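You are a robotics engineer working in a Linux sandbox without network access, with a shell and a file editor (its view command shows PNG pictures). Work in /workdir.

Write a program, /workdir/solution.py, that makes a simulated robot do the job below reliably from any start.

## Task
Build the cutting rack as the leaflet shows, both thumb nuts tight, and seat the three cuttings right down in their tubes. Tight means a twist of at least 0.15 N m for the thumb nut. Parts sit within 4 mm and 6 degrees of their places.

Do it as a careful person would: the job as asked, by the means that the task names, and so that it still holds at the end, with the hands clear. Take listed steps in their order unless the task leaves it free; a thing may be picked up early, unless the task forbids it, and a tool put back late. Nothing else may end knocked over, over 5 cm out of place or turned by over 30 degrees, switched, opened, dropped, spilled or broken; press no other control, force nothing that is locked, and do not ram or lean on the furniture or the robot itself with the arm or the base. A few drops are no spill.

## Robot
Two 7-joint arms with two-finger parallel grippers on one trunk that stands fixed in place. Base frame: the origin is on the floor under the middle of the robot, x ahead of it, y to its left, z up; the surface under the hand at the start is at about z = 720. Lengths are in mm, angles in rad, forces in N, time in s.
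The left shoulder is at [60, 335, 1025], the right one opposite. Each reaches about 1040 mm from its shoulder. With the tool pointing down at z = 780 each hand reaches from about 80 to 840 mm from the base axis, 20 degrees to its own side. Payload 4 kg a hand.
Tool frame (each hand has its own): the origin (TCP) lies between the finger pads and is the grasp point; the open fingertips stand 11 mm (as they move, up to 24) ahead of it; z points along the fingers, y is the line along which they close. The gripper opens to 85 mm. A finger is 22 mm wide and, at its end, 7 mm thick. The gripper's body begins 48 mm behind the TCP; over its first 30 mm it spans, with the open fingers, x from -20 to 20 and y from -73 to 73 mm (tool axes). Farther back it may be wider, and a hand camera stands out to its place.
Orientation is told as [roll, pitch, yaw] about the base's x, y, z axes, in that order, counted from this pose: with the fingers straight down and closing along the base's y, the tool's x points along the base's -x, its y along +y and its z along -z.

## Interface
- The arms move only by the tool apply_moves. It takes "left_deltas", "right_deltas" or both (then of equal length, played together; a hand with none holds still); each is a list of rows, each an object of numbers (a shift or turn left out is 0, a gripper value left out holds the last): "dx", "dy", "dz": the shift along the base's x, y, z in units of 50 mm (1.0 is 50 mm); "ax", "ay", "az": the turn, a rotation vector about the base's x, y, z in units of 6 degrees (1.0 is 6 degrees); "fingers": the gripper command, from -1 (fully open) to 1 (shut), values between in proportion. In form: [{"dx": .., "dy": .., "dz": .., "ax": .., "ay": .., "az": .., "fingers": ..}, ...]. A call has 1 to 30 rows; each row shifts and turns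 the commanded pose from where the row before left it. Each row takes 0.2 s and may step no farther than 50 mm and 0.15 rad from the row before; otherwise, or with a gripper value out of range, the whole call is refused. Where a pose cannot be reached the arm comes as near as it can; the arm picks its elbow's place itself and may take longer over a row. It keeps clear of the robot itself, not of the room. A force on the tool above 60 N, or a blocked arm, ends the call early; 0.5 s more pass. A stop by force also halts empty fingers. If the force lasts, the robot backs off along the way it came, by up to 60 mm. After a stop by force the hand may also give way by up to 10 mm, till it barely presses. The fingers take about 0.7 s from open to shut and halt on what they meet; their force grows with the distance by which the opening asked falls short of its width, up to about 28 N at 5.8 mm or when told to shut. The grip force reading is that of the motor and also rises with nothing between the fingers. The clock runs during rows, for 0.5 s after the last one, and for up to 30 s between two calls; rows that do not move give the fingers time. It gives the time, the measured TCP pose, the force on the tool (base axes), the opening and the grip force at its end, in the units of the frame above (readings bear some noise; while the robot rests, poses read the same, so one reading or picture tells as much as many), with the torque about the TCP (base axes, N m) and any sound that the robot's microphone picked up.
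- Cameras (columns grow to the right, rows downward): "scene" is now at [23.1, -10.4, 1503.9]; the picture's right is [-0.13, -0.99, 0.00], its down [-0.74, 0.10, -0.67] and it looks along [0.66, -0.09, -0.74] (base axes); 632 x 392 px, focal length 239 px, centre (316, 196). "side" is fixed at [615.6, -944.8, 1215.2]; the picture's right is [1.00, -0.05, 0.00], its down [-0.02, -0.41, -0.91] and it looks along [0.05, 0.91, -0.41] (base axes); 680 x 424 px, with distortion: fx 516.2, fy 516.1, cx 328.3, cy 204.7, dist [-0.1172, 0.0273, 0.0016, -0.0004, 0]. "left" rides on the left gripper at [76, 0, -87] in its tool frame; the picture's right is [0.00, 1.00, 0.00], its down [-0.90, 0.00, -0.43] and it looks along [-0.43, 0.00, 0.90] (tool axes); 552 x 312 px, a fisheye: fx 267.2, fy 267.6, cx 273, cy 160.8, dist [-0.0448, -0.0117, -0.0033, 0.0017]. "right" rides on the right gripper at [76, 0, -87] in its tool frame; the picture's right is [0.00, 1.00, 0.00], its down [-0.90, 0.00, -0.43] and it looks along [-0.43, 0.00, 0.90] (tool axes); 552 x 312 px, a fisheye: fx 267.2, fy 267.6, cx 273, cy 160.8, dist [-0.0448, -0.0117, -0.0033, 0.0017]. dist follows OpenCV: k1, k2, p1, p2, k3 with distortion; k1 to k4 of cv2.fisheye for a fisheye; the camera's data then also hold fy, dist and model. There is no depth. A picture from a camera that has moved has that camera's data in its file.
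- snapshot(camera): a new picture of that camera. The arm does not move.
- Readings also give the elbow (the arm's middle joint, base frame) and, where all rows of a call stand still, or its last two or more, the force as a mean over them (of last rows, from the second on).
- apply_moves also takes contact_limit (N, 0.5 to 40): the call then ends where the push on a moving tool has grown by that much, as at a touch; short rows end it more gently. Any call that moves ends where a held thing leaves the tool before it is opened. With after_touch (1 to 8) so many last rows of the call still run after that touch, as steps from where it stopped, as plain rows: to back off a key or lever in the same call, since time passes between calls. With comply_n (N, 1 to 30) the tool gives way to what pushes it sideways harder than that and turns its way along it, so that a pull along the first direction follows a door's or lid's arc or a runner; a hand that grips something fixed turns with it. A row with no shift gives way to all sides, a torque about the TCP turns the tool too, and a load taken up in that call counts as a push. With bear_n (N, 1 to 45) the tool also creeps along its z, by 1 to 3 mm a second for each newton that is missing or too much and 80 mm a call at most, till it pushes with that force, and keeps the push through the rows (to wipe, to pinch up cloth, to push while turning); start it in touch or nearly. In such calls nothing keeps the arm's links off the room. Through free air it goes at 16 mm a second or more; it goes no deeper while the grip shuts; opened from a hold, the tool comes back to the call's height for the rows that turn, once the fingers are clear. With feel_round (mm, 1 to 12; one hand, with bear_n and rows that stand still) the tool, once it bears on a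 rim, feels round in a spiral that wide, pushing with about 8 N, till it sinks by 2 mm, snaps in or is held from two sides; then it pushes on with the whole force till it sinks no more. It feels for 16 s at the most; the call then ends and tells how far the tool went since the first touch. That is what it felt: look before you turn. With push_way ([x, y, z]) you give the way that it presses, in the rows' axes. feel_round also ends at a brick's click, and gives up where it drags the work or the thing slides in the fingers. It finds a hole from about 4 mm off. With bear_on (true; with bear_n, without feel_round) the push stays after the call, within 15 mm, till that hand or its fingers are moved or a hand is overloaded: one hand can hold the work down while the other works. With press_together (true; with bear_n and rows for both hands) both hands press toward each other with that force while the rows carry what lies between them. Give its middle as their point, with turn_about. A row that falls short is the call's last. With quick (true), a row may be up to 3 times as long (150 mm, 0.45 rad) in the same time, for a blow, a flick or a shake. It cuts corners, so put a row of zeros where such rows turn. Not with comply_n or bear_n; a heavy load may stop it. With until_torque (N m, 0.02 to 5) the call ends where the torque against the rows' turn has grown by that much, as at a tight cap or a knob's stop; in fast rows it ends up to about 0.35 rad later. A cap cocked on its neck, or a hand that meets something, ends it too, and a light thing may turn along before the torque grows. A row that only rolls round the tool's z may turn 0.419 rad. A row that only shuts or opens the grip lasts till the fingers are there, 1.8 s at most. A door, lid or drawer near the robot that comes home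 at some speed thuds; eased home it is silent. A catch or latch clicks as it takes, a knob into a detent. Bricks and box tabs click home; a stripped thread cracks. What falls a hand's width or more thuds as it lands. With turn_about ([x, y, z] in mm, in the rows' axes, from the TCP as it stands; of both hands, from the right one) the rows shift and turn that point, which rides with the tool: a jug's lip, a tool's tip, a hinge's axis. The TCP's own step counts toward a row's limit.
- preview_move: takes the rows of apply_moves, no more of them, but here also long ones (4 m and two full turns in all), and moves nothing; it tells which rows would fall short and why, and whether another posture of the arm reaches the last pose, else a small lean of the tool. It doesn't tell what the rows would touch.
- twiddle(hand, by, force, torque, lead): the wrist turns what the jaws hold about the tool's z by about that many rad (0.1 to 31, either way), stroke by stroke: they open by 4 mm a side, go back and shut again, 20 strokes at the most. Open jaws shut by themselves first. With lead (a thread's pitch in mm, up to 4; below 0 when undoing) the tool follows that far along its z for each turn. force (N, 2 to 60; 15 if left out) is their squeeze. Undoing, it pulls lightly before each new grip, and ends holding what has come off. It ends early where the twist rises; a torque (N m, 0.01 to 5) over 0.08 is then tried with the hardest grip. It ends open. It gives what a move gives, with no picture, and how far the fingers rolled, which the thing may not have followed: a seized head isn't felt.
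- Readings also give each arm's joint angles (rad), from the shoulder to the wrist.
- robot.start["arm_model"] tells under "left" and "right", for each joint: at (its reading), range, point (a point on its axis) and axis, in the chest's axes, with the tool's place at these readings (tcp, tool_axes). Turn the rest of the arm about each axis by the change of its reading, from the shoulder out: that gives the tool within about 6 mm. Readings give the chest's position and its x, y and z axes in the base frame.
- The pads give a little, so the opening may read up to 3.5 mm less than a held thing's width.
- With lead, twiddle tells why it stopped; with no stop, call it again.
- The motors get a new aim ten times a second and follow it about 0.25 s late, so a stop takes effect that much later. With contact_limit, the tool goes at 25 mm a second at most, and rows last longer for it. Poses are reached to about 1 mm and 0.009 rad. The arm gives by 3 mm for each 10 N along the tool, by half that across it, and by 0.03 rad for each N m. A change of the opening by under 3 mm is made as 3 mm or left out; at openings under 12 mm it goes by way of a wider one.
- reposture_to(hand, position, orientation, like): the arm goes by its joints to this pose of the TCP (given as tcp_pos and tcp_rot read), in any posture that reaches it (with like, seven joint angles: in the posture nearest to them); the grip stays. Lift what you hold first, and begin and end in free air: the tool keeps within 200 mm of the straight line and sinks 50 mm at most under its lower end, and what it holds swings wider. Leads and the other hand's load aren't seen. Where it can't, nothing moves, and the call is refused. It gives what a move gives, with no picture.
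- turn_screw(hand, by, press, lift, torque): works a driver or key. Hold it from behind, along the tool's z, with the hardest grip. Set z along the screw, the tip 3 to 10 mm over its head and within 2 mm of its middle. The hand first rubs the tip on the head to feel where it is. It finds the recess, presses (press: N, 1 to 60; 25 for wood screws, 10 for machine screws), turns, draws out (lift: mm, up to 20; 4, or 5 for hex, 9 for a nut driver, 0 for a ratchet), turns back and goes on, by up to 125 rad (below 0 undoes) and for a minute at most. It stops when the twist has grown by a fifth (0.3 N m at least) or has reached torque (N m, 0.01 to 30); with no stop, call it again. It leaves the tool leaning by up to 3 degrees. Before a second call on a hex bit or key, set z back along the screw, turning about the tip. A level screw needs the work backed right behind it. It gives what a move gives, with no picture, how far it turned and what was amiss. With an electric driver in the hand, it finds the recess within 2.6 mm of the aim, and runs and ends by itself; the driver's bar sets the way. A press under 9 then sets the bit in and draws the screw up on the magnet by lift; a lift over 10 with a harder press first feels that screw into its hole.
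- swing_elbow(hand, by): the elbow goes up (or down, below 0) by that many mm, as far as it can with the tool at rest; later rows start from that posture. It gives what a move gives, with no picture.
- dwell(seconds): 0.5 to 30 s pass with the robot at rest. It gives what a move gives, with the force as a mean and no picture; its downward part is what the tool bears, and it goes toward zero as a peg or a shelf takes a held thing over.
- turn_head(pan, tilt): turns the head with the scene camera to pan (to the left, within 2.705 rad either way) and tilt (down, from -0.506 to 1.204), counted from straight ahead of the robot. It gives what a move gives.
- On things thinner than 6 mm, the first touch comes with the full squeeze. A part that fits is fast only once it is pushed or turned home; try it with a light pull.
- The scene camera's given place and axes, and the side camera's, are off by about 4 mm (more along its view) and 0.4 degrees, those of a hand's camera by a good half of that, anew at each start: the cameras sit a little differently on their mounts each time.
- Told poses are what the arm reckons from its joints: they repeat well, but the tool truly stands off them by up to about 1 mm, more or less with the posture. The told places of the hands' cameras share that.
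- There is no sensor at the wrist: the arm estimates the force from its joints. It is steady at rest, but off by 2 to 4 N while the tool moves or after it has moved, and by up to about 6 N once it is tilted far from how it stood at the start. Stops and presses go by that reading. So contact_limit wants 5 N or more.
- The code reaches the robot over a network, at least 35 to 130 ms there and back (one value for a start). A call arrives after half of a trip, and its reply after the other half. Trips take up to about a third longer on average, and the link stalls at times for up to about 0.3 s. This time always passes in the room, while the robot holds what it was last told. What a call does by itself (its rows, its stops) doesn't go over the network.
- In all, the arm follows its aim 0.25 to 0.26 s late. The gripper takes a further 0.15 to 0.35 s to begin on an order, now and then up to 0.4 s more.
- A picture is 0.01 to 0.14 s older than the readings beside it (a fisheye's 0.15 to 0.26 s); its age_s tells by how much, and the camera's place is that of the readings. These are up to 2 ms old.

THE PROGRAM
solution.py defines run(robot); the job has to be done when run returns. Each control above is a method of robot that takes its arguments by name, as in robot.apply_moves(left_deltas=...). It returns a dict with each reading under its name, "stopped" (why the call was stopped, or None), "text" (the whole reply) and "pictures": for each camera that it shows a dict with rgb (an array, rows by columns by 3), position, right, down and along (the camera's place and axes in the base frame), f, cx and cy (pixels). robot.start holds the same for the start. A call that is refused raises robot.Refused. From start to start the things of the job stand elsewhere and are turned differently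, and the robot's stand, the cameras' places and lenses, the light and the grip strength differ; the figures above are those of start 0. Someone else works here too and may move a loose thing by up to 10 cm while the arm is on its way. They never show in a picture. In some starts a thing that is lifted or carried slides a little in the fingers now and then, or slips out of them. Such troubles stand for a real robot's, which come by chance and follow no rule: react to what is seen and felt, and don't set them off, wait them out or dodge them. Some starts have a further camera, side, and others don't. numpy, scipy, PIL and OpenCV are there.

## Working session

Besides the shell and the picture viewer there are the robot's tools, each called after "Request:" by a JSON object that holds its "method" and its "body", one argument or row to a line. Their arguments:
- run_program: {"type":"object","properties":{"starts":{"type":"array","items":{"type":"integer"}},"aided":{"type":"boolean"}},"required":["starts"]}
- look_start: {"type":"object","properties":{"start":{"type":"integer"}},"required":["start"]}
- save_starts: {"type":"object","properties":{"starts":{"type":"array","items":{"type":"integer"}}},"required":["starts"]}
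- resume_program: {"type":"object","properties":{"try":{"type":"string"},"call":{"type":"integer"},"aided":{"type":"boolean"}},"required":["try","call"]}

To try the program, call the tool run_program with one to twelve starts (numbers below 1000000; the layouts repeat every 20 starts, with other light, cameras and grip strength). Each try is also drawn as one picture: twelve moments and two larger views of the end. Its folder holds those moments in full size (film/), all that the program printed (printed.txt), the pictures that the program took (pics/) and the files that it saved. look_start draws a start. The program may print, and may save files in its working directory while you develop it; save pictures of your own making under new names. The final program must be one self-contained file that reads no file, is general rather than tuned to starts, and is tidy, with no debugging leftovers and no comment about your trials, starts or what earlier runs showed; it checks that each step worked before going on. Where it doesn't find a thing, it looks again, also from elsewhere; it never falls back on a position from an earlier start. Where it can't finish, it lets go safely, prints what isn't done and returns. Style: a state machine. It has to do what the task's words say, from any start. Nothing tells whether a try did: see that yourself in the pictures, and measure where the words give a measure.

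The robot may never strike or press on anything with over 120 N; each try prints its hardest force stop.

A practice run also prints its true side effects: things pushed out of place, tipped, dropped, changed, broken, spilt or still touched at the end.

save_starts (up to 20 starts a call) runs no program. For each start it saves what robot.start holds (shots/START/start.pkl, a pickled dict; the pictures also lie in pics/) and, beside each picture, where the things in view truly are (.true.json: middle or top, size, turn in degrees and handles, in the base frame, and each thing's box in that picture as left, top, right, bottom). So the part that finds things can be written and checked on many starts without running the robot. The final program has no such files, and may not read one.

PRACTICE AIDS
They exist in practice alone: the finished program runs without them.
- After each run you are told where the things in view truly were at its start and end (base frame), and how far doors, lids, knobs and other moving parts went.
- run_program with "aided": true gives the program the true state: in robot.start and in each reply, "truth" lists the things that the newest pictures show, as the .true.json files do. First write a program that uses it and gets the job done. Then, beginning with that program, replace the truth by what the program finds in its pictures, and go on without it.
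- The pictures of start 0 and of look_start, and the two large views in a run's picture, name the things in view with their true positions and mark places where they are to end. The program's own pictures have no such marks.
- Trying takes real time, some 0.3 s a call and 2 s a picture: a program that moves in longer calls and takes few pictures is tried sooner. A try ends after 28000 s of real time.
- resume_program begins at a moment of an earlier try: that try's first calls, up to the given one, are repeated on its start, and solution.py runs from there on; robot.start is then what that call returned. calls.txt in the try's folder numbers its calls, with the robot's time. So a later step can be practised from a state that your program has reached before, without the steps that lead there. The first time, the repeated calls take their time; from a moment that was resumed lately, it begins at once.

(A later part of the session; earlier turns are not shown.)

```bash
cd /workdir && cat src/c_vision.py
```

```text
# -------------------------------------------------------------------- vision

WORK_AREA = lattice((270, 570, 0), (3, 3, 1)) + [750, -50, TABLE_HEIGHT]
NOISE = np.random.default_rng(0).standard_normal((2000, 6))


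def colour_mix(gains):
    """From red, green and blue to brightness and two colour differences."""
    mix = np.array([[0.3, 1.5, 0.5], [0.5, -1.5, 0.5], [0.2, 0.0, -1.0]])
    return (mix * [gains[0], gains[1], 1.0]).astype(np.float32)


def edge_strength(contrast):
    return contrast ** 2 / (contrast ** 2 + 0.1 ** 2)


def camera_pose(picture):
    pose = shift(*picture["position"])
    pose[:3, :3] = Rotation.from_matrix(np.c_[picture["right"], picture["down"], picture["along"]]).as_matrix()
    return pose


class View:
    """A hand camera's picture, with the camera's pose and what stands in its way."""

    def __init__(self, picture, pose, blockers=()):
        self.rgb = np.asarray(picture["rgb"])
        self.pose, self.eye = pose, pose[:3, 3]
        self.focal = np.array([picture["f"], picture["fy"]])
        self.centre = np.array([picture["cx"], picture["cy"]])
        self.bulge = [*picture["dist"][::-1], 1.0]
        self.blockers = list(blockers)
        self.light = cv2.GaussianBlur((self.rgb.astype(np.float32) / 255) ** 2.2 + 0.008, (0, 0), 0.6)
        rows, columns = np.nonzero(cv2.blur(self.rgb.max(2), (5, 5)) > 25)
        lit = np.zeros(self.rgb.shape[:2], np.uint8)
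        cv2.fillConvexPoly(lit, cv2.convexHull(np.c_[columns, rows].astype(np.int32)), 1)
        self.usable = ndimage.binary_erosion(lit, iterations=5).astype(np.float32)
        self.edge_maps = {}

    def project(self, points):
        local = (points - self.eye) @ self.pose[:3, :3]
        off_axis = np.maximum(np.hypot(local[..., 0], local[..., 1]), 1e-9)
        angle = np.arctan2(off_axis, local[..., 2])
        bent = angle * np.polyval(self.bulge, np.minimum(angle, 1.3) ** 2)
        return self.centre + self.focal * local[..., :2] * (bent / off_axis)[..., None]

    def jacobian(self, points):
        """Pixels per mm along the base's axes, as points x 2 x 3."""
        steps = self.project(points[:, None] + 0.1 * np.eye(3)) - self.project(points)[:, None]
        return steps.transpose(0, 2, 1) / 0.1

    @staticmethod
    def read(image, pixels):
        """The image's values at the pixels, zero outside it."""
        flat = pixels.reshape(-1, 2).astype(np.float32)
        grid = np.pad(flat, ((0, 512 - len(flat) % 512), (0, 0))).reshape(-1, 512, 2)
        values = cv2.remap(image, grid, None, cv2.INTER_LINEAR).reshape(-1, *image.shape[2:])
        return values[:len(flat)].reshape(pixels.shape[:-1] + image.shape[2:])

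    def sees(self, points, blockers=()):
        seen = self.read(self.usable, self.project(points)) > 0.99
        for model, pose in [*self.blockers, *blockers]:
            if seen.any():
                back = inverse(pose)
                seen[seen] = ~model.hides(apply(back, self.eye), apply(back, points[seen]), -0.5)
        return seen

    def edge_map(self, gains):
        """Per pixel, (a, b, c): an edge with normal angle t scores (a + b cos 2t + c sin 2t) squared."""
        if gains not in self.edge_maps:
            channels = np.log(cv2.GaussianBlur(self.light, (0, 0), 0.7)) @ colour_mix(gains)
            down, right = np.gradient(channels, axis=(0, 1))
            xx, xy, yy = (right * right).sum(2), (right * down).sum(2), (down * down).sum(2)
            energy = xx + yy + 1e-9
            scale = np.sqrt(edge_strength(np.sqrt(energy))) * self.usable / (2 * energy)
            self.edge_maps[gains] = np.dstack([energy, xx - yy, 2 * xy]) * scale[..., None]
        return self.edge_maps[gains]

    def colour_map(self, names):
        """Per pixel, how likely it shows one of these colours; the pale board is the reference."""
        log = np.log(self.light)
        places = WORK_AREA[::17]
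        samples = self.read(log, self.project(places[self.sees(places)]))
        log = log - np.median(samples[samples[:, 1] >= np.percentile(samples[:, 1], 70)], 0)
        feature = np.dstack([log[..., 0] - log[..., 1], log[..., 2] - log[..., 1], log[..., 1]])
        density = {name: np.exp(-0.5 * (((feature - np.float32(mean)) / np.float32(deviation)) ** 2).sum(2))
                   / np.float32(np.prod(deviation)) for name, (mean, deviation) in COLOURS.items()}
        return sum(density[name] for name in names) / (sum(density.values()) + 0.3) * self.usable


class Edges:
    """The edges of a model at a pose, as they should appear in a view."""

    def __init__(self, model, pose, view, blockers=()):
        index = model.edges_seen_from(apply(inverse(pose), view.eye))
        self.index = index = index[view.sees(apply(pose, model.points[index]), blockers)]
        self.view = view
        self.points = apply(pose, model.points[index])
        self.pixels = view.project(self.points)
        self.jacobian = view.jacobian(self.points)
        along = np.einsum("nij,nj->ni", self.jacobian, model.tangents[index] @ pose[:3, :3].T)
        self.along = unit(along)
        self.across = self.along[:, ::-1] * [1, -1]
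        self.weights = np.minimum(norm(along) * model.lengths[index], 5.0)

    def motion(self, basis, pivot):
        """Pixels per shift along and per turn about the basis's axes, as points x 2 x 6."""
        turning = np.cross((self.points - pivot)[:, None], self.jacobian)
        return np.concatenate([self.jacobian @ basis, turning @ basis], 2)

    def confirmed(self, changes, basis, pivot, gains):
        """For each small change of the pose, the length of the edges that the picture confirms."""
        some = slice(None, None, 1 + len(self.points) // 120)
        moved = np.tensordot(changes, self.motion(basis, pivot)[some], (1, 2))
        nx, ny = self.across[some].T
        values = self.view.read(self.view.edge_map(gains), self.pixels[some] + moved)
        response = values[..., 0] + values[..., 1] * (nx * nx - ny * ny) + values[..., 2] * 2 * nx * ny
        return response ** 2 @ self.weights[some] * some.step

    def steps_near(self, reach, gains):
        """Offsets across each edge at which the picture has a step, and their strengths."""
        offsets = np.arange(-reach - 1, reach + 1.01, 0.5)
        lines = self.pixels[:, None] + offsets[:, None] * self.across[:, None]
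        profile = 1e-4 + sum(View.read(self.view.light, lines + side * self.along[:, None]) for side in (-1.2, 0, 1.2))
        profile /= profile.mean(1, keepdims=True)
        slope = norm((profile[:, 2:] - profile[:, :-2]) @ colour_mix(gains))
        before, here, after = slope[:, :-2], slope[:, 1:-1], slope[:, 2:]
        peak = (here > before) & (here >= after)
        between = 0.25 * (before - after) / np.minimum(before - 2 * here + after, -1e-9)
        strength = edge_strength(here / profile[:, 2:-2].mean(2))
        return offsets[2:-2] + np.where(peak, between, 0), np.where(peak, strength, 0)


def locate(model, guess, views, spread, blockers=(), gains=(1, 1), axes=np.eye(4), pivot=None):
    """Moves a model from a guessed pose until its edges lie on those in the views.

    spread holds the standard deviations of the guess: shifts along the given
    axes, then turns about them through the pivot. Returns the pose and its
    support, the share of the model's visible edges that were found there.
    """
    pivot = apply(guess, model.centre) if pivot is None else pivot
    basis, spread = axes[:3, :3], np.array(spread, float)

    def changed(change):
        return shift(*basis @ change[:3]) @ turn(basis @ change[3:], pivot) @ guess

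    sights = [Edges(model, guess, view, blockers) for view in views]
    length = sum(edges.weights.sum() for edges in sights)
    if length < 15:
        return guess, 0.0
    trials = NOISE * spread * 1.3
    for narrowing in (0.3, 0.1, 0):
        score = sum(edges.confirmed(trials, basis, pivot, gains) for edges in sights) / length
        best = trials[np.argsort(0.008 * ((trials / spread) ** 2).sum(1) - score)[:20]]
        trials = np.repeat(best, 30, 0) + NOISE[:600] * spread * narrowing
    change, prior = best[0], np.diag(1 / spread ** 2)
    for blur in (1.6, 1.0, 0.7):
        sights = [Edges(model, changed(change), view, blockers) for view in views]
        rows = np.concatenate([np.einsum("ni,nij->nj", edges.across, edges.motion(basis, pivot + basis @ change[:3]))
                               for edges in sights])
        offsets, strengths = map(np.concatenate, zip(*(edges.steps_near(np.ceil(2.5 * blur), gains) for edges in sights)))
        weights = np.concatenate([edges.weights for edges in sights])
        step = np.zeros(6)
        for _ in range(8):
            match = strengths * np.exp(-0.5 * ((offsets - (rows @ step)[:, None]) / blur) ** 2)
            total = match.sum(1)
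            aim = (match * offsets).sum(1) / np.maximum(total, 1e-9)
            trust = weights / 6 * total / (total + 0.3) / blur ** 2
            step = np.linalg.solve(rows.T @ (rows * trust[:, None]) + prior, rows.T @ (trust * aim) - prior @ change)
        change = change + step
    found = (strengths * np.exp(-0.5 * (offsets - (rows @ step)[:, None]) ** 2)).max(1)
    return changed(change), float(weights @ found / max(weights.sum(), 40))


def true_mount(picture, told_mount, opening):
    """Where a hand's camera really sits in the tool frame, going by the pads in its picture."""
    view, pads = View(picture, told_mount), pad_marks(opening)
    starts = [shift(*step) for step in lattice((4, 4, 0), (4, 4, 1)) @ told_mount[:3, :3].T]
    fits = [locate(pads, start, [view], [3] * 3 + [0.0035] * 3, pivot=view.eye) for start in starts]
    pose, support = max(fits, key=lambda fit: fit[1])
    return inverse(pose) @ told_mount, support


def colour_share(kind, poses, views, maps, blockers):
    """For each pose, the share of the part's visible body that has its colours."""
    points = kind.inside @ poses[:, :3, :3].transpose(0, 2, 1) + poses[:, None, :3, 3]
    total, count = 0.0, 0.0
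    for view, image in zip(views, maps):
        seen = view.sees(points.reshape(-1, 3), blockers).reshape(points.shape[:2])
        total = total + (view.read(image, view.project(points)) * seen).sum(1)
        count = count + seen.sum(1)
    return total / np.maximum(count, 0.6 * len(kind.inside))


def search(kind, views, rests, floor, blockers=(), guesses=(), slack=1.0):
    """The likeliest poses of a part over any of the floor's points, as (score, pose), best first.

    rests are poses on a floor at height zero; slack widens the allowance for leaning.
    """
    maps = [view.colour_map(kind.colours) for view in views]
    blurred = [cv2.GaussianBlur(image, (0, 0), 2) for image in maps]
    seeds = [(1.0, guess) for guess in guesses]
    for rest in rests:
        centre = apply(rest, kind.model.centre)
        places = floor + centre[2] * Z
        places = places[np.max([view.read(image, view.project(places)) for view, image in zip(views, blurred)], 0) > 0.25]
        sights = [view.sees(places, blockers) for view in views]
        upright = abs(rest[2, 2]) > 0.99
        turns = 1 if upright and kind.round else int(np.clip(kind.model.radius / 2, 12, 36)) * (1 if upright else 2)
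        for angle in np.arange(turns) * (np.pi if upright else 2 * np.pi) / turns - np.pi / 2:
            pose = turn(angle * Z) @ shift(*-centre) @ rest
            points = places[:, None] + apply(pose, kind.inside[:24])
            share = sum(view.read(image, view.project(points)).mean(1) * seen
                        for view, image, seen in zip(views, maps, sights)) / (np.sum(sights, 0) + 0.3)
            for _ in range(6 if len(share) else 0):
                best = share.argmax()
                seeds.append((share[best], shift(*places[best]) @ pose))
                share[norm(places - places[best]) < 10] = 0
    seeds.sort(key=lambda seed: -seed[0])
    spread = (4, 4, slack, 0.02 * slack, 0.02 * slack, 0.07)
    fits = []
    for share, seed in seeds:
        alike = sum(norm(apply(seed, kind.model.centre) - apply(pose, kind.model.centre)) < 25 for _, pose in fits)
        if share > 0.2 and len(fits) < 24 and alike < 8:
            pose, support = locate(kind.model, seed, views, spread, blockers, kind.gains)
            fits.append((support * np.sqrt(colour_share(kind, pose[None], views, maps, blockers)[0]), pose))
    distinct = []
    for score, pose in sorted(fits, key=lambda fit: -fit[0]):
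        if all(kind.model.distance(apply(inverse(other) @ pose, kind.inside)).min() > 0 for _, other in distinct):
            distinct.append((score, pose))
    return distinct


def colours_on_leaflet(view):
    """The cuttings' colours from left to right in the leaflet's view from above, or None."""
    log = np.log(view.light)
    paper = (log.min(2) > np.log(0.4) + np.percentile(log.min(2), 99)) & (log[..., 2] - log[..., 0] > -0.7)
    sheets, count = ndimage.label(ndimage.binary_closing(paper, iterations=1))
    if not count:
        return None
    sheet = sheets == 1 + np.bincount(sheets.ravel())[1:].argmax()
    log = log - np.median(log[sheet], 0)
    red, blue = log[..., 0] - log[..., 1], log[..., 2] - log[..., 1]
    cues = {"green": -red, "pink": np.minimum(red, blue + 0.6) * (blue > 0), "yellow": (-blue - 1) * (np.abs(red) < 0.6)}
    figures, count = ndimage.label(ndimage.binary_opening(ndimage.binary_fill_holes(sheet) & ~sheet))
    for label in range(1, count + 1):
        rows, columns = np.nonzero(figures == label)
        if len(rows) < 200:
            continue
        middle, size, angle = cv2.minAreaRect(np.c_[columns, rows].astype(np.float32))
        angle = np.radians(angle + 90 * (size[1] > size[0]))
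        if len(rows) < 0.85 * size[0] * size[1] or not 1.9 < max(size) / min(size) < 4:
            continue
        along = np.array([np.cos(angle), np.sin(angle)])
        along *= np.sign(along @ (Y @ view.pose[:3, :2]))
        spots = [np.hypot(*(np.c_[columns, rows] - middle - along * max(size) * y / 224).T) < 0.07 * max(size)
                 for y in POCKETS]
        seen = {colour: [np.percentile(cue[rows[spot], columns[spot]], 75) for spot in spots]
                for colour, cue in cues.items()}
        order = max(permutations(cues), key=lambda order: sum(seen[colour][k] for k, colour in enumerate(order)))
        if all(np.argmax(seen[colour]) == k and seen[colour][k] > 0.1 for k, colour in enumerate(order)):
            return order
    return None
```

```bash
cd /workdir && cat src/d_hands.py src/e_planning.py
```

```text
# --------------------------------------------------------------------- hands

WRIST = 309.5  # from the TCP back to the middle of the wrist
REACH = 733.0  # from the shoulder to the middle of the wrist
PARKING = {"left": ([430, 380, 1000], [-0.4, 0.4, -0.6, 1.5, 0.25, 1.35, 2.5]),
           "right": ([430, -380, 1000], [-0.8, 0.55, -1.15, 1.7, 0.5, 1.3, 2.6])}


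class Setback(Exception):
    """A check has failed."""


def tool_pose(position, lean, yaw):
    """The tool pointing down, turned about the vertical, then leaned by a rotation vector."""
    return shift(*position) @ turn(lean) @ turn(yaw * Z) @ DOWN


def yaw_of(tool):
    return np.arctan2(-tool[..., 1, 0] - tool[..., 0, 1], tool[..., 1, 1] - tool[..., 0, 0])


def rows_through(poses, stride, spin=0.145):
    """The rows of apply_moves that lead from the first pose through the others."""
    rows = []
    for start, end in zip(poses, poses[1:]):
        step, rotation = (end - start)[:3, 3], rotation_between(start, end)
        count = int(max(norm(step) / stride, norm(rotation) / spin)) + 1
        values = np.r_[step / 50, rotation / np.radians(6)] / count
        rows += [dict(zip(("dx", "dy", "dz", "ax", "ay", "az"), map(float, values))) for _ in range(count)]
    return rows


class Hand:
    """One arm with its gripper and its camera."""

    def __init__(self, robot, name):
        self.robot, self.name = robot, name
        self.side = 1 if name == "left" else -1
        self.middle_yaw = 2.6 * self.side  # here the last joint is in the middle of its range
        self.shoulder = np.array([60, 330 * self.side, 0]) + robot.start["chest position"]
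        self.ruled_out = []
        self.take_readings(robot.start)
        self.told_mount = inverse(self.pose) @ camera_pose(robot.start["pictures"][name])
        self.mount, self.mount_support = self.told_mount, 0.0

    def take_readings(self, reply):
        self.pose = shift(*reply[self.name + "_tcp_pos"])
        self.pose[:3, :3] = Rotation.from_euler("xyz", reply[self.name + "_tcp_rot"]).as_matrix() @ DOWN[:3, :3]
        self.opening = reply[self.name + "_gripper_width"]
        self.holding = self.opening > 8 and reply[self.name + "_grip_force"] > 12
        self.last_joint = reply[self.name + "_joint angles"][6]

    def call(self, control, **arguments):
        try:
            reply = getattr(self.robot, control)(**arguments)
        except self.robot.Refused as refusal:
            raise Setback(f"the robot refused {control}: {refusal}")
        self.take_readings(reply)
        return reply

    def play(self, rows, **options):
        """Plays rows; tells why they were stopped, if they were."""
        was_holding = self.holding
        stopped = self.call("apply_moves", **{self.name + "_deltas": rows}, **options)["stopped"]
        if was_holding and not self.holding and "fingers" not in rows[0]:
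            raise Setback("the part slipped out of the fingers")
        return stopped

    def follow(self, poses, stride, **options):
        rows = rows_through([self.pose, *poses], stride) + [{}]
        for first in range(0, len(rows), 30):
            stopped = self.play(rows[first:first + 30], **options)
            if stopped:
                return stopped
        return None

    def move(self, poses, stride=40.0):
        """Moves through free air."""
        stopped = self.follow(poses, stride)
        if stopped:
            raise Setback(stopped)
        if norm((self.pose - poses[-1])[:3, 3]) > 8 or norm(rotation_between(self.pose, poses[-1])) > 0.06:
            self.ruled_out.append(poses[-1])
            raise Setback("the arm fell short")

    def creep(self, *poses):
        """Moves slowly through the poses until the tool touches something."""
        self.follow(poses, 3.0, contact_limit=7)

    def feel_down(self):
        """Presses down lightly and circles until the held part sinks in."""
        self.play([{}, {}], bear_n=8, feel_round=3, push_way=[0, 0, -1])

    def set_fingers(self, opening):
        if abs(opening - self.opening) > 2:
            self.play([{"fingers": float(np.clip(1 - 2 * opening / FULL_OPENING, -1, 1))}])

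    def park(self):
        position, joints = PARKING[self.name]
        self.call("reposture_to", hand=self.name, position=position, orientation=[0, 0, 0], like=joints)

    def look(self):
        picture = self.robot.snapshot(camera=self.name)["pictures"][self.name]
        if self.mount_support < 0.8 and self.opening > FULL_OPENING - 2:
            mount, support = true_mount(picture, self.told_mount, self.opening)
            if support > max(self.mount_support, 0.5):
                self.mount, self.mount_support = mount, support
        return View(picture, self.pose @ self.mount, [(finger_shade(round(self.opening)), self.pose)])

    def glide(self, goal, stride=25.0):
        """Poses from here to the goal, turning the way that keeps the last joint in its range."""
        ends = [np.r_[pose[:3, 3], swing(-Z, pose[:3, 2]), nearest_angle(yaw_of(pose), near)]
                for pose, near in ((self.pose, self.middle_yaw - self.side * self.last_joint), (goal, self.middle_yaw))]
        change = ends[1] - ends[0]
        count = int(max(norm(change[:3]) / stride, (norm(change[3:6]) + abs(change[6])) / (stride / 175))) + 1
        return [tool_pose(values[:3], values[3:6], values[6]) for values in np.linspace(*ends, count + 1)]

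    def within_reach(self, pose):
        """The pose, drawn level toward the shoulder if the arm is too short for it."""
        arm = pose[:3, 3] - WRIST * pose[:3, 2] - self.shoulder
        excess = norm(arm[:2]) - np.sqrt(max((REACH + 1) ** 2 - arm[2] ** 2, 0))
        return shift(*-max(excess, 0) * unit(arm[:2])) @ pose

    def reaches(self, goal):
        """Asks the robot whether the arm gets there; a pose that it misses is ruled out."""
        poses = [self.within_reach(pose) for pose in self.glide(goal, stride=100)]
        rows = rows_through(poses, 200, spin=1)
        reached = "every row is in reach" in self.robot.preview_move(**{self.name + "_deltas": rows})["text"]
        if not reached:
            self.ruled_out.append(goal)
        return reached

    def strain(self, tools):
        """How awkward each tool pose is for the arm and its camera; infinite where it is out of the question."""
        position, forward = tools[..., :3, 3], tools[..., :3, 2]
        stretch = norm(position - WRIST * forward - self.shoulder)
        outward = unit((position - self.shoulder) * [1, 1, 0])
        ahead, aside = (forward * outward).sum(-1), np.cross(outward, forward)[..., 2]
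        twist = np.abs(nearest_angle(yaw_of(tools) - self.middle_yaw, 0))
        sight = tools[..., 2, :3] @ unit(15 * Z - self.told_mount[:3, 3])
        cost = (np.maximum(stretch - 690, 0) / 100 + 3 * np.minimum(ahead, 0) ** 2 + aside ** 2
                + 0.05 * twist ** 2 + (1 + sight))
        possible = (stretch < REACH) & (stretch > 300) & (ahead > -0.6) & (forward[..., 2] < 0.3) & (twist < 2.7)
        for pose in self.ruled_out:
            possible &= (norm(position - pose[:3, 3]) > 40) | ((tools[..., :3, :3] * pose[:3, :3]).sum((-1, -2)) < 2.94)
        return np.where(possible, cost, np.inf)


# ------------------------------------------------------------------ planning

STANDOFF = 45.0  # how far back along the tool the hand stops to look
TRAVEL_MARGIN = 12.0

Plan = namedtuple("Plan", "cost hand grasp start goal pick place")


def clearance(points, obstacles):
    """How near the points come to the table or to one of the (model, pose) pairs, up to 20 mm."""
    least = min(20.0, points[:, 2].min() - TABLE_HEIGHT)
    for model, pose in obstacles:
        local = apply(inverse(pose), points)
        local = local[((local > model.low - 20) & (local < model.high + 20)).all(1)]
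        if len(local):
            least = min(least, model.distance(local).min())
    return least


def room_at(tool, width, play, obstacles):
    """The hand's clearance while it comes to a part open and rises with it shut."""
    opened = apply(tool, hand_cloud(round(min(width + play, FULL_OPENING))))
    shut = apply(tool, hand_cloud(round(width)))
    swept = [opened - back * tool[:3, 2] for back in (0, STANDOFF / 2, STANDOFF)] + [shut + 20 * Z, shut + 45 * Z]
    return clearance(np.concatenate(swept), obstacles)


def roomy_opening(tool, width, obstacles):
    """The widest opening that keeps the fingers as clear as they can be."""
    rooms = [room_at(tool, width, play, obstacles) for play in PLAYS]
    return min(FULL_OPENING, width + next(play for play, room in zip(PLAYS, rooms) if room >= min(5, rooms[-1])))


def stances(hand, kind, pose, holds):
    """Tool poses for each grasp and each like turn of a part, and the strain of each."""
    alike = np.array([pose @ turn(2 * np.pi * k / kind.turns * Z) for k in range(kind.turns)])
    tools = alike @ np.array([grasp.pose for grasp in holds])[:, None]
    strain = np.maximum(hand.strain(tools), hand.strain(shift(z=kind.entry + 5) @ tools))
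    lowest = (tools[..., 2, :3] @ HAND_BODY.corners.T).min(-1) + tools[..., 2, 3]
    return tools, np.where(lowest > TABLE_HEIGHT + BOARD_THICKNESS, strain, np.inf)


def best_stance(tools, strains, width, obstacles):
    """The least costly of some tool poses that has room, as (cost, pose)."""
    best = np.inf, None
    for k in np.argsort(strains)[:12]:
        if strains[k] >= best[0]:
            break
        room = room_at(tools[k], width, PLAYS[-1], obstacles)
        cost = strains[k] + 0.3 * max(3 - room, 0)
        if room > 0.5 and cost < best[0]:
            best = cost, tools[k]
    return best


def plan_transfer(hands, kind, start, goal, obstacles):
    """The best hand and grasp to take a part from one pose to another, or None."""
    options = []
    for hand in hands:
        ends = [stances(hand, kind, pose, kind.grasps) for pose in (start, goal)]
        for k, grasp in enumerate(kind.grasps):
            bound = grasp.cost + sum(strains[k].min() for _, strains in ends)
            options.append((bound, hand, grasp, [(tools[k], strains[k]) for tools, strains in ends]))
    best = Plan(np.inf, *[None] * 6)
    for bound, hand, grasp, ends in sorted(options, key=lambda option: option[0])[:400]:
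        if bound >= best.cost:
            break
        pick_cost, pick = best_stance(*ends[0], grasp.width, obstacles)
        if pick is not None:
            place_cost, place = best_stance(*ends[1], grasp.width, obstacles)
            if grasp.cost + pick_cost + place_cost < best.cost:
                best = Plan(grasp.cost + pick_cost + place_cost, hand, grasp, start, goal, pick, place)
    return best if best.hand else None


def plan_laying(hands, kind, start, spot, seat, obstacles):
    """A transfer that lays a part on a free spot, its top toward the robot, from where it can go to its seat."""
    for rest in kind.rests:
        facing = turn((np.pi - np.arctan2(rest[1, 2], rest[0, 2])) * Z) @ rest
        goal = shift(*spot - apply(facing, kind.model.centre) * [1, 1, 0]) @ facing
        plan = plan_transfer(hands, kind, goal, seat, obstacles) and plan_transfer(hands, kind, start, goal, obstacles)
        if plan:
            return plan
    return None


def route(hand, goal, load, obstacles):
    """Poses from the hand to the goal that rise over whatever is in the way.

    load holds points of what is carried, in the tool frame.
    """
    cloud = np.r_[hand_cloud(round(hand.opening)), load]

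    def raised(pose, lift):
        return hand.within_reach(shift(z=lift) @ pose)

    def least_lift(pose):
        return next((lift for lift in range(0, 240, 6)
                     if clearance(apply(raised(pose, lift), cloud), obstacles) > TRAVEL_MARGIN), 240)

    poses = hand.glide(goal)
    lifts = ndimage.maximum_filter1d([least_lift(pose) for pose in poses], 3)
    lifts = np.minimum(np.maximum.accumulate(lifts), np.maximum.accumulate(lifts[::-1])[::-1])
    return [raised(pose, lift) for pose, lift in zip(poses, lifts)] + [raised(goal, 0)]
```

```bash
cd /workdir && cat src/f_scene.py src/z_dev.py
```

```text
# --------------------------------------------------------------------- scene

LEAST_SCORE = 0.3


class Part:
    def __init__(self, kind):
        self.kind = kind
        self.pose = None  # None while its whereabouts are unknown


class Scene:
    """What is known to be on the table."""

    def __init__(self):
        self.base = None
        self.fixtures = []
        self.parts = [Part(kind) for kind, count in SUPPLY.items() for _ in range(count)]
        self.refuted = []  # poses that a closer look did not bear out

    def missing(self, kind=None):
        return [part for part in self.parts if part.pose is None and kind in (None, part.kind)]

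    def obstacles(self, without=None):
        return self.fixtures + [(part.kind.model, part.pose) for part in self.parts
                                if part.pose is not None and part is not without]

    def board_points(self, margin=0.0):
        model, pose = self.fixtures[0]
        points = WORK_AREA + BOARD_THICKNESS * Z
        return points[model.distance(apply(inverse(pose), points) * [1, 1, 0] - Z) < margin]

    def resting_places(self):
        """Points on the table round the board, on the board, on the base and on the rail."""
        places = [self.board_points(130) - BOARD_THICKNESS * Z]
        for model, pose in self.fixtures[:2] + [item for item in self.obstacles() if item[0] is RAIL.model]:
            top = WORK_AREA * [1, 1, 0] + apply(pose, model.corners)[:, 2].max() * Z
            places.append(top[model.distance(apply(inverse(pose), top - 2 * Z)) < 0])
        places = np.concatenate(places)
        covered = [model.distance(apply(inverse(pose), places + 4 * Z)) < 0 for model, pose in self.fixtures[:2]]
        return places[~np.any(covered, 0)]

    def free_spot(self, without):
        """The place on the board that is farthest from everything and still near the robot."""
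        points = self.board_points(-0.5)[::7]
        points = points[norm(points[:, :2] - self.base[:2, 3]) < 230]
        room = np.min([model.distance(apply(inverse(pose), points + 5 * Z))
                       for model, pose in self.obstacles(without)[1:]], 0)
        to_edge = 0.75 * (points[:, 0] - points[:, 0].min()) + 20
        return points[np.argmax(np.minimum(room, to_edge) - 0.1 * points[:, 0])]

    def find_base(self, views):
        found = search(BASE, views, [shift(z=BASE.stand)], WORK_AREA + BOARD_THICKNESS * Z)
        if found and found[0][0] > 0.5:
            pose = found[0][1]
            self.base = placed(turn(nearest_angle(2 * heading(pose), 0) / 2 * Z), pose[:3, 3])
            self.fixtures = [(BASE.holder, self.base @ shift(z=-BASE.stand)), (BASE.model, self.base)]

    def find_parts(self, views, fallen, guesses=()):
        """Looks for the missing parts: as supplied, at the (kind, pose) guesses and, if fallen, in any rest."""
        for kind in filter(self.missing, SUPPLY):
            blockers = self.obstacles()
            found = search(kind, views, [shift(z=kind.stand)], self.board_points(), blockers,
                           [pose for other, pose in guesses if other is kind])
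            if fallen:
                found += search(kind, views, kind.rests, self.resting_places(), blockers, slack=3)
            found = [(score * 0.6 ** sum(norm((pose - other)[:3, 3]) < 6 for other in self.refuted), pose)
                     for score, pose in found]
            for score, pose in sorted(found, key=lambda find: -find[0]):
                others = self.obstacles()[len(self.fixtures):]
                if score > LEAST_SCORE and self.missing(kind) and clearance(apply(pose, kind.inside), others) > -2:
                    self.missing(kind)[0].pose = pose
                    self.note_holder(kind, pose)

    def note_holder(self, kind, pose):
        foot = placed(self.base if kind.round else turn(heading(pose) * Z), pose[:3, 3] - kind.stand * Z)
        standing = tilt_of(pose) < 0.2 and abs(foot[2, 3] - self.fixtures[0][1][2, 3]) < 4
        if kind.holder and standing and all(norm((foot - other)[:3, 3]) > 25 for _, other in self.fixtures):
            self.fixtures.append((kind.holder, foot))


# ---- practice harness (not part of the final program)
import pickle, time, traceback, builtins
np.set_printoptions(precision=1, suppress=True, linewidth=200)
_LOG = open("log.txt", "w")
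_S = dict(t=0.0, truth=None, views=[], tag="", job=None)
def _log(*a): builtins.print(f"{_S['t']:6.1f}", *a, file=_LOG, flush=True)
def print(*a): builtins.print(*a); _log("PRINT", *a)
def _fmt(T): return "None" if T is None else f"{T[:3,3]} rot {np.degrees(Rotation.from_matrix(T[:3,:3]).as_rotvec())}"
_NAMES = {"upright": "upright", "rail": "rail", "thumb nut": "nut", "tube": "rooting", "green cutting": "ivy", "pink cutting": "nerve", "yellow cutting": "peper"}
def _true(kind, pose):
    if not _S["truth"] or pose is None: return ""
    c = apply(pose, kind.model.centre)
    ts = [t for t in _S["truth"] if _NAMES[kind.name] in t["name"]]
    if not ts: return "TRUE none"
    t = min(ts, key=lambda t: norm(np.array(t["centre"]) - c))
    return f"TRUE {t['centre']} err {c - t['centre']} yaw {t['yaw']} tilt {t['tilt']}"
_call = Hand.call
def _call2(self, control, **kw):
    t = time.time(); r = _call(self, control, **kw); _S["t"] = r["time"]
    if r.get("truth"): _S["truth"] = r["truth"]
    rows = kw.get(self.name + "_deltas")
    extra = {k: v for k, v in kw.items() if not k.endswith("_deltas") and k not in ("like", "hand")}
    notes = [l[:110] for l in r["text"].split("\n") if "out of reach" in l or "went since" in l or "rolled" in l or "sound" in l or "heard" in l]
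    _log("   ", self.name[0], control[:7], len(rows or []), extra or "", "->", self.pose[:3, 3], f"f{np.round(self.pose[:3,2]*100).astype(int)} y{yaw_of(self.pose):.2f} j7 {self.last_joint:.1f} w{self.opening} F", r[self.name + "_contact_force"], (r["stopped"] or "")[:90], *notes)
    return r
Hand.call = _call2
_look = Hand.look
def _look2(self):
    got = {}
    class Spy:
        def snapshot(s, **kw):
            got.update(robot.snapshot(**kw)); return got
    robot, self.robot = self.robot, Spy()
    try: v = _look(self)
    finally: self.robot = robot
    if got.get("truth"): _S["truth"] = got["truth"]
    j = _S["job"]; p = dict(got["pictures"][self.name]); p["rgb"] = cv2.imencode(".png", np.asarray(p["rgb"]))[1]
    v.index = len(_S["views"])
    _S["views"].append(dict(tag=_S["tag"], step=j.step and j.step.name, hand=self.name, pic=p, cam=v.pose, tool=self.pose, opening=self.opening, truth=_S["truth"], t=_S["t"], held=j.held, base=j.scene.base,
        parts=[(q.kind.name, q.pose) for q in j.scene.parts], holders=[T for m, T in j.scene.fixtures], fits=[]))
    _log("    look", v.index, f"mount {self.mount_support:.2f}" if v.index < 6 else "")
    return v
Hand.look = _look2
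_locate = locate
_Q = dict(on=False)
def locate(model, guess, views, spread, *a, **kw):
    pose, support = _locate(model, guess, views, spread, *a, **kw)
    if _Q["on"]:
        kind = next((k for k in SUPPLY if k.model is model), None)
        d = inverse(guess) @ pose
        _log("      fit", kind.name if kind else "rack", f"{support:.2f}", pose[:3, 3], "moved", (pose - guess)[:3, 3], np.degrees(rotation_between(guess, pose)), f"tilt {np.degrees(tilt_of(pose)):.1f}", _true(kind, pose) if kind else "")
        for v in views: _S["views"][v.index]["fits"].append((kind.name if kind else "rack", guess, pose, support, np.array(spread)))
    return pose, support
def _loud(name):
    f = getattr(Job, name)
    def g(self, *a, **kw):
        _Q["on"] = True
        try: return f(self, *a, **kw)
        finally: _Q["on"] = False
    setattr(Job, name, g)
for _n in ("sight_part", "sight_base", "stud_offset"): _loud(_n)
_search = search
def search(kind, views, rests, *a, **kw):
    t = time.time(); f = _search(kind, views, rests, *a, **kw)
    _log("      search", kind.name, len(rests), f"{time.time()-t:.1f}s", "; ".join(f"{s:.2f} {np.round(p[:3,3]).astype(int)} t{np.degrees(tilt_of(p)):.0f}" for s, p in f[:5]))
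    return f
def _state(name):
    f = getattr(Job, name)
    def g(self):
        _S["tag"] = name; _log(name.upper(), self.step.name if self.step else "")
        r = f(self)
        if name == "plan_move": _log("      plan", self.plan.hand.name, f"{self.plan.cost:.2f}", self.plan.pick[:3, 3], np.round(self.plan.pick[:3, 2] * 100), self.plan.place[:3, 3], np.round(self.plan.place[:3, 2] * 100), "ruled out", [len(h.ruled_out) for h in self.hands])
        if name == "read_leaflet": _log("      ", [s.name for s in self.steps[-3:]])
        return r
    setattr(Job, name, g)
for _n in "get_ready survey read_leaflet plan_move approach pick align insert verify fasten lay_down put_back inspect retire".split(): _state(_n)
def run(robot):
    job = _S["job"] = Job(robot); t = time.time()
    try:
        if "dev_hook" in globals(): dev_hook(job, robot)
        job.run()
    except Exception:
        print(traceback.format_exc())
    finally:
        pickle.dump(_S["views"], open("views.pkl", "wb")); _log("real", round(time.time() - t), "cpu", round(time.process_time()))
```

```bash
cd /workdir && cat src/g_job.py
```

```text
# ------------------------------------------------------------------- the job

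# Viewpoints: the TCP's place from the base, and the tool's forward lean.
SURVEYS = ([(-130, y, 210, 0.6) for y in (-250, 0, 250)],
           [(-40, y, 190, 0.5) for y in (-330, -110, 110, 300)],
           [(-170, y, 150, 0.9) for y in (-330, -110, 110, 300)])
LEAFLET_VIEWPOINTS = [(130, -40, 170, 1.35), (170, -90, 160, 1.3), (60, 0, 170, 1.5), (150, 90, 170, 1.35)]
INSPECTION_VIEWPOINTS = [(-105, -45, 140, 1.3), (-90, 45, 160, 1.15)]

# How far a guessed pose may be off: three shifts and three turns.
NEARBY = np.array([3, 3, 1.5, 0.04, 0.04, 0.05])
SEATED = np.array([1.5, 1.5, 2, 0.03, 0.03, 0.03])
IN_HAND = np.array([2.5, 0.5, 2, 0.02, 0.09, 0.015])
IN_MORTISE = np.array([0.5, 0.5, 0.1, 0.005, 0.003, 0.01])
FIXED = np.array([2, 2, 1.2, 0.003, 0.003, 0.005])

TRIES_PER_STEP = 8


def misfit(kind, pose, goal):
    """How far a part is from a goal pose: sideways, upward and in angle."""
    offset = apply(pose, kind.model.centre) - apply(goal, kind.model.centre)
    twist = 0 if kind.round else nearest_angle(2 * heading(inverse(goal) @ pose), 0) / 2
    return norm(offset[:2]), offset[2], np.hypot(norm(swing(pose[:3, 2], goal[:3, 2])), twist)


def sits_at(kind, pose, goal):
    if pose is None:
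        return False
    sideways, upward, angle = misfit(kind, pose, goal)
    return sideways < 6 and abs(upward) < 3 and angle < 0.1


def tool_for(kind, held, tool, goal):
    """The tool pose nearest to the given one that brings the held part to a goal."""
    pose = tool @ held
    pose = turn(swing(pose[:3, 2], goal[:3, 2])) @ pose
    if not kind.round:
        pose = pose @ turn(-nearest_angle(2 * heading(inverse(goal) @ pose), 0) / 2 * Z)
    return placed(pose, goal[:3, 3]) @ inverse(held)


class Job:
    """The state machine. Each state is a method that returns the next state."""

    def __init__(self, robot):
        self.hands = [Hand(robot, "right"), Hand(robot, "left")]
        self.hand = None  # the hand at work; the other one is parked
        self.scene = Scene()
        self.steps = []
        self.seated = {}  # step: its part
        self.tight = set()
        self.setbacks = Counter()
        self.fruitless_surveys = 0
        self.step = self.part = self.plan = None
        self.held = None  # the carried part's pose in the tool frame
        self.goal = None  # where the carried part is to go

    def run(self):
        state = self.get_ready
        while state:
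            try:
                state = state()
            except Setback as setback:
                state = self.recover(state, setback)
        self.report()

    # ---- moving

    def use(self, hand):
        if self.hand not in (None, hand):
            self.park()
        self.hand = hand

    def park(self):
        self.travel(tool_pose(PARKING[self.hand.name][0], -0.3 * Y, self.hand.middle_yaw))

    def travel(self, goal):
        if self.held is None:
            self.hand.move(route(self.hand, goal, np.zeros((0, 3)), self.scene.obstacles()))
        else:
            load = self.part.kind.model.cloud(self.held)
            self.hand.move(route(self.hand, goal, load, self.scene.obstacles(self.part)))

    def back_off(self):
        self.hand.move([self.hand.within_reach(self.hand.pose @ shift(z=-STANDOFF))], 15)

    def let_go(self):
        hand = self.hand
        if self.held is not None:
            self.part.pose, self.held = hand.pose @ self.held, None
        hand.set_fingers(roomy_opening(hand.pose, hand.opening, self.scene.obstacles(self.part)))
        self.back_off()

    def reach_in(self, tool):
        """Brings the open fingers from the standoff to a tool pose, stopping at any touch."""
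        self.hand.move([self.hand.within_reach(tool @ shift(z=10 - STANDOFF))])
        for _ in range(2):
            self.hand.creep(tool)
            if norm((self.hand.pose - tool)[:3, 3]) < 2.5:
                return
        self.back_off()
        raise Setback("something is in the way of the fingers")

    # ---- seeing

    def look_from(self, viewpoint):
        anchor = self.scene.base if self.scene.base is not None else shift(*WORK_AREA.mean(0) + [-30, 0, 30])
        position = apply(anchor, viewpoint[:3])
        self.use(self.hands[int(position[1] > 60)])
        self.hand.set_fingers(FULL_OPENING)
        self.travel(tool_pose(position, -viewpoint[3] * Y, np.pi))
        return self.hand.look()

    def sight_part(self, part, guess, views, spread, **options):
        """Locates a part near a guessed pose, or farther off if it fits clearly better there; else None."""
        kind, blockers = part.kind, self.scene.obstacles(part)
        near, far = (locate(kind.model, guess, views, spread * scale, blockers, kind.gains, **options) for scale in (1, 3))
        pose, support = far if far[1] > near[1] + 0.08 else near
        return pose if support > kind.least_support else None

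    def sight_held(self, view):
        tool = self.hand.pose
        return self.sight_part(self.part, tool @ self.held, [view], IN_HAND, axes=tool, pivot=apply(tool, 15 * Z))

    def sight_base(self, views, blockers=()):
        """The base's pose as the views show it, going by all the wooden parts of the rack; else None."""
        wood = [step for step in self.seated if step.kind in (UPRIGHT, RAIL)]
        rack = Model.joined([(BASE.model, np.eye(4))] + [(step.kind.model, shift(*step.seat)) for step in wood])
        blockers = [*blockers, *((step.kind.model, part.pose) for step, part in self.seated.items() if step not in wood)]
        pose, support = locate(rack, self.scene.base, views, FIXED, blockers, pivot=self.scene.base[:3, 3])
        return pose if support > BASE.least_support else None

    def stud_offset(self, base, view, blockers):
        """How far the studs that the step's part goes over stand off their places, on average."""
        offsets = []
        for step, part in self.seated.items():
            if step.kind is UPRIGHT and abs(step.seat[1] - self.step.seat[1]) < 100:
                seat = self.seat_of(step, base)
                others = [item for item in self.scene.obstacles(part) if item[1] is not self.part.pose]
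                pose, _ = locate(UPRIGHT.model, seat, [view], IN_MORTISE, others + blockers, pivot=seat[:3, 3])
                offsets.append(apply(pose, 77 * Z) - apply(seat, 77 * Z))
        return np.mean(offsets, 0) * [1, 1, 0]

    def seat_of(self, step, base):
        """Where a step's part goes; a nut that is not yet tight stands higher."""
        return base @ shift(*step.seat) @ shift(z=NUT_TRAVEL * (step.kind is NUT and step not in self.tight))

    # ---- states

    def get_ready(self):
        for hand in self.hands:
            hand.look()
            hand.park()
        return self.survey

    def survey(self):
        """Looks over the table for whatever is missing, from other places after each failure."""
        scene = self.scene
        guesses = [(self.step.kind, self.seat_of(self.step, scene.base))] if self.step else []
        for _ in SURVEYS:
            viewpoints = SURVEYS[self.fruitless_surveys % len(SURVEYS)]
            views = [self.look_from(point) for point in viewpoints[::-1 if self.hand is self.hands[1] else 1]]
            if scene.base is None:
                scene.find_base(views)
            if scene.base is not None:
                scene.find_parts(views, bool(self.steps or self.fruitless_surveys), guesses)
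            if not scene.missing():
                break
            self.fruitless_surveys += 1
        if scene.base is None:
            raise Setback("the rack's base is not in sight")
        return self.choose if self.steps else self.read_leaflet

    def read_leaflet(self):
        for viewpoint in LEAFLET_VIEWPOINTS:
            colours = colours_on_leaflet(self.look_from(viewpoint))
            if colours:
                self.steps = assembly_steps(colours)
                return self.choose
        raise Setback("the leaflet can't be read")

    def choose(self):
        """Takes up the first open step, with the nearest part for it."""
        self.step = next(iter(self.open_steps()), None)
        self.part = self.seated.get(self.step)
        if self.step is None:
            return self.inspect
        if self.part:
            return self.fasten
        seat = self.seat_of(self.step, self.scene.base)
        spare = [part for part in self.scene.parts
                 if part.kind is self.step.kind and part.pose is not None and part not in self.seated.values()]
        if not spare:
            raise Setback("no part for it is in sight")
        self.part = min(spare, key=lambda part: norm((part.pose - seat)[:3, 3]))
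        return self.plan_move

    def plan_move(self):
        """Plans to take the part to its seat or, failing that, to lay it down in a handier pose."""
        part, obstacles = self.part, self.scene.obstacles(self.part)
        seat = self.seat_of(self.step, self.scene.base)
        for _ in range(8):
            self.plan = (plan_transfer(self.hands, part.kind, part.pose, seat, obstacles)
                         or plan_laying(self.hands, part.kind, part.pose, self.scene.free_spot(part), seat, obstacles))
            if self.plan is None:
                break
            if self.plan.hand.reaches(self.plan.pick) and self.plan.hand.reaches(self.plan.place):
                return self.approach
        part.pose = None
        raise Setback("there is no way to take hold of the part")

    def approach(self):
        """Stops short of the part and looks whether it is still where it was seen."""
        part, plan = self.part, self.plan
        self.use(plan.hand)
        self.hand.set_fingers(roomy_opening(plan.pick, plan.grasp.width, self.scene.obstacles(part)))
        self.travel(plan.pick @ shift(z=-STANDOFF))
        part.pose = self.sight_part(part, plan.start, [self.hand.look()], NEARBY)
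        if part.pose is None:
            self.scene.refuted.append(plan.start)
            self.fruitless_surveys += len(self.scene.refuted) > 1
            raise Setback("the part is not where it was seen")
        if sits_at(part.kind, part.pose, self.seat_of(self.step, self.scene.base)):
            return self.verify
        sideways, upward, angle = misfit(part.kind, part.pose, plan.start)
        if np.hypot(sideways, upward) > 5 or angle > 0.12:
            raise Setback("the part lies a little differently")
        return self.pick

    def pick(self):
        hand, part, plan = self.hand, self.part, self.plan
        grip = apply(inverse(plan.start) @ plan.pick, 15 * Z)
        before, after = apply(plan.start, grip), apply(part.pose, grip)
        self.reach_in(shift(*after - before) @ turn(rotation_between(plan.start, part.pose) * Z, before) @ plan.pick)
        hand.set_fingers(0)
        if not hand.holding or abs(hand.opening - plan.grasp.width) > 4:
            width, part.pose = hand.opening, None
            self.let_go()
            raise Setback(f"the fingers shut at {width} mm")
        self.held, self.goal = inverse(plan.pick) @ plan.start, plan.goal
        self.scene.refuted.clear()
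        return self.align if sits_at(part.kind, plan.goal, self.seat_of(self.step, self.scene.base)) else self.lay_down

    def align(self):
        """Sees the held part and the rack in one picture and brings the part over its seat."""
        hand, kind = self.hand, self.part.kind
        tool = tool_for(kind, self.held, self.plan.place, self.goal)
        for _ in range(3):
            self.travel(shift(-kind.aside, 0, kind.entry + 22) @ tool)
            view = hand.look()
            pose = self.sight_held(view)
            base = None if pose is None else self.sight_base([view], [(kind.model, pose)])
            if base is None:
                raise Setback("the part and the rack can't both be made out")
            self.held, self.goal = inverse(hand.pose) @ pose, self.seat_of(self.step, base)
            if kind in (RAIL, NUT):
                self.goal = shift(*self.stud_offset(base, view, [(kind.model, pose)])) @ self.goal
            before, tool = tool, tool_for(kind, self.held, tool, self.goal)
            if np.isinf(hand.strain(tool)) or room_at(tool, hand.opening, PLAYS[-1], self.scene.obstacles(self.part)) < -1:
                return self.put_back
            if norm(rotation_between(before, tool)) < 0.04:
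                break
        hand.move([shift(z=kind.entry + height) @ tool for height in (22, 12)], 20)
        return self.insert

    def insert(self):
        """Lowers the part by touch and lets go only once it is down."""
        hand, kind = self.hand, self.part.kind
        tool = tool_for(kind, self.held, hand.pose, self.goal)
        hand.creep(shift(z=kind.entry + 3) @ tool, shift(z=-3) @ tool)
        if (hand.pose - tool)[2, 3] > 1.5:
            hand.feel_down()
        pose = self.sight_held(hand.look())
        if not sits_at(kind, hand.pose @ self.held if pose is None else pose, self.goal):
            self.held = self.held if pose is None else inverse(hand.pose) @ pose
            hand.move([shift(z=kind.entry + 12 - (hand.pose - tool)[2, 3]) @ hand.pose], 10)
            raise Setback("the part does not go in")
        self.let_go()
        return self.verify

    def verify(self):
        part, view = self.part, self.hand.look()
        base = self.sight_base([view], [(part.kind.model, part.pose)])
        seat = self.seat_of(self.step, self.scene.base if base is None else base)
        part.pose = self.sight_part(part, seat, [view], SEATED)
        if not sits_at(part.kind, part.pose, seat):
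            raise Setback("the part does not sit in its place")
        self.seated[self.step] = part
        return self.choose

    def fasten(self):
        """Spins the nut down until a fresh grip turns it no farther, and sees that it is down on the rail."""
        nut = self.part
        height = apply(self.scene.base, self.step.seat)[2] + 10

        def over_nut(hand, lean, yaw):
            centre = [*apply(nut.pose, 10 * Z)[:2], height]
            return tool_pose(centre, lean * np.cross(unit((centre - hand.shoulder) * [1, 1, 0]), Z), yaw) @ shift(z=-18.5)

        hand, lean = next(((hand, lean) for lean in np.arange(0, 0.2, 0.005) for hand in self.hands
                           if np.isfinite(hand.strain(over_nut(hand, lean, np.pi)))), (None, None))
        if hand is None:
            raise Setback("the nut is out of reach")
        self.use(hand)
        hand.set_fingers(40)
        self.travel(over_nut(hand, lean, np.pi) @ shift(z=-STANDOFF))
        nut.pose = self.sight_part(nut, nut.pose, [hand.look()], SEATED)
        resisted = 0
        if nut.pose is not None:
            self.reach_in(over_nut(hand, lean, np.pi))
            for _ in range(9):
                reply = hand.call("twiddle", hand=hand.name, by=8, force=15, torque=NUT_TORQUE, lead=THREAD_PITCH)
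                stopped = reply["stopped"] or ""
                resisted = "twist" in stopped and reply["fingers rolled"] < 0.3
                if resisted or stopped and "twist" not in stopped:
                    break
                hand.move([over_nut(hand, lean, yaw_of(hand.pose))], 5)
            hand.set_fingers(45)
            self.back_off()
        del self.seated[self.step]
        if not resisted:
            nut.pose = None
            raise Setback("the nut does not get tight")
        self.tight.add(self.step)
        return self.verify

    def lay_down(self):
        """Sets the held part down at its goal, outside the rack."""
        tool = tool_for(self.part.kind, self.held, self.plan.place, self.goal)
        self.travel(shift(z=self.part.kind.stand + 15) @ tool)
        self.hand.creep(shift(z=-3) @ tool)
        self.let_go()
        return self.choose

    def put_back(self):
        self.goal, self.plan = self.plan.start, self.plan._replace(place=self.plan.pick)
        self.setbacks[self.step] += 1
        return self.lay_down

    def inspect(self):
        """Looks at the finished rack from the front; a cutting that has risen or tipped is seated anew."""
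        views = [self.look_from(point) for point in INSPECTION_VIEWPOINTS]
        base = self.sight_base(views)
        for step, part in list(self.seated.items()):
            seat = self.seat_of(step, self.scene.base if base is None else base)
            pose = self.sight_part(part, seat, views, SEATED)
            if step.kind in CUTTINGS.values() and not sits_at(step.kind, pose, seat):
                self.step, self.part, part.pose = step, part, pose
                del self.seated[step]
                raise Setback("the part no longer sits in its place")
        return self.retire

    def retire(self):
        if self.held is not None and self.hand.holding:
            self.put_back()()
        if self.hand:
            self.park()
        return None

    # ---- when a check fails

    def recover(self, state, setback):
        print(f"{self.step.name if self.step else 'preparing'}: {setback}")
        self.setbacks[self.step] += 1
        if self.held is not None and not self.hand.holding:
            self.held = self.part.pose = None
        if self.step not in self.seated:
            self.tight.discard(self.step)
        if state == self.retire:
            return None
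        if self.setbacks[self.step] >= TRIES_PER_STEP:
            return self.retire
        if self.held is not None:
            return self.align if self.setbacks[self.step] % 4 and state != self.lay_down else self.put_back
        return self.survey if self.scene.missing(self.step and self.step.kind) or not self.steps else self.choose

    def open_steps(self):
        return [step for step in self.steps if step not in (self.tight if step.kind is NUT else self.seated)]

    def report(self):
        if not self.steps:
            print("Not done: the whole job.")
        elif self.open_steps():
            print("Not done:", ", ".join(step.name for step in self.open_steps()) + ".")
        else:
            print("The rack is built, both nuts are tight and the cuttings are seated.")


def run(robot):
    Job(robot).run()
```

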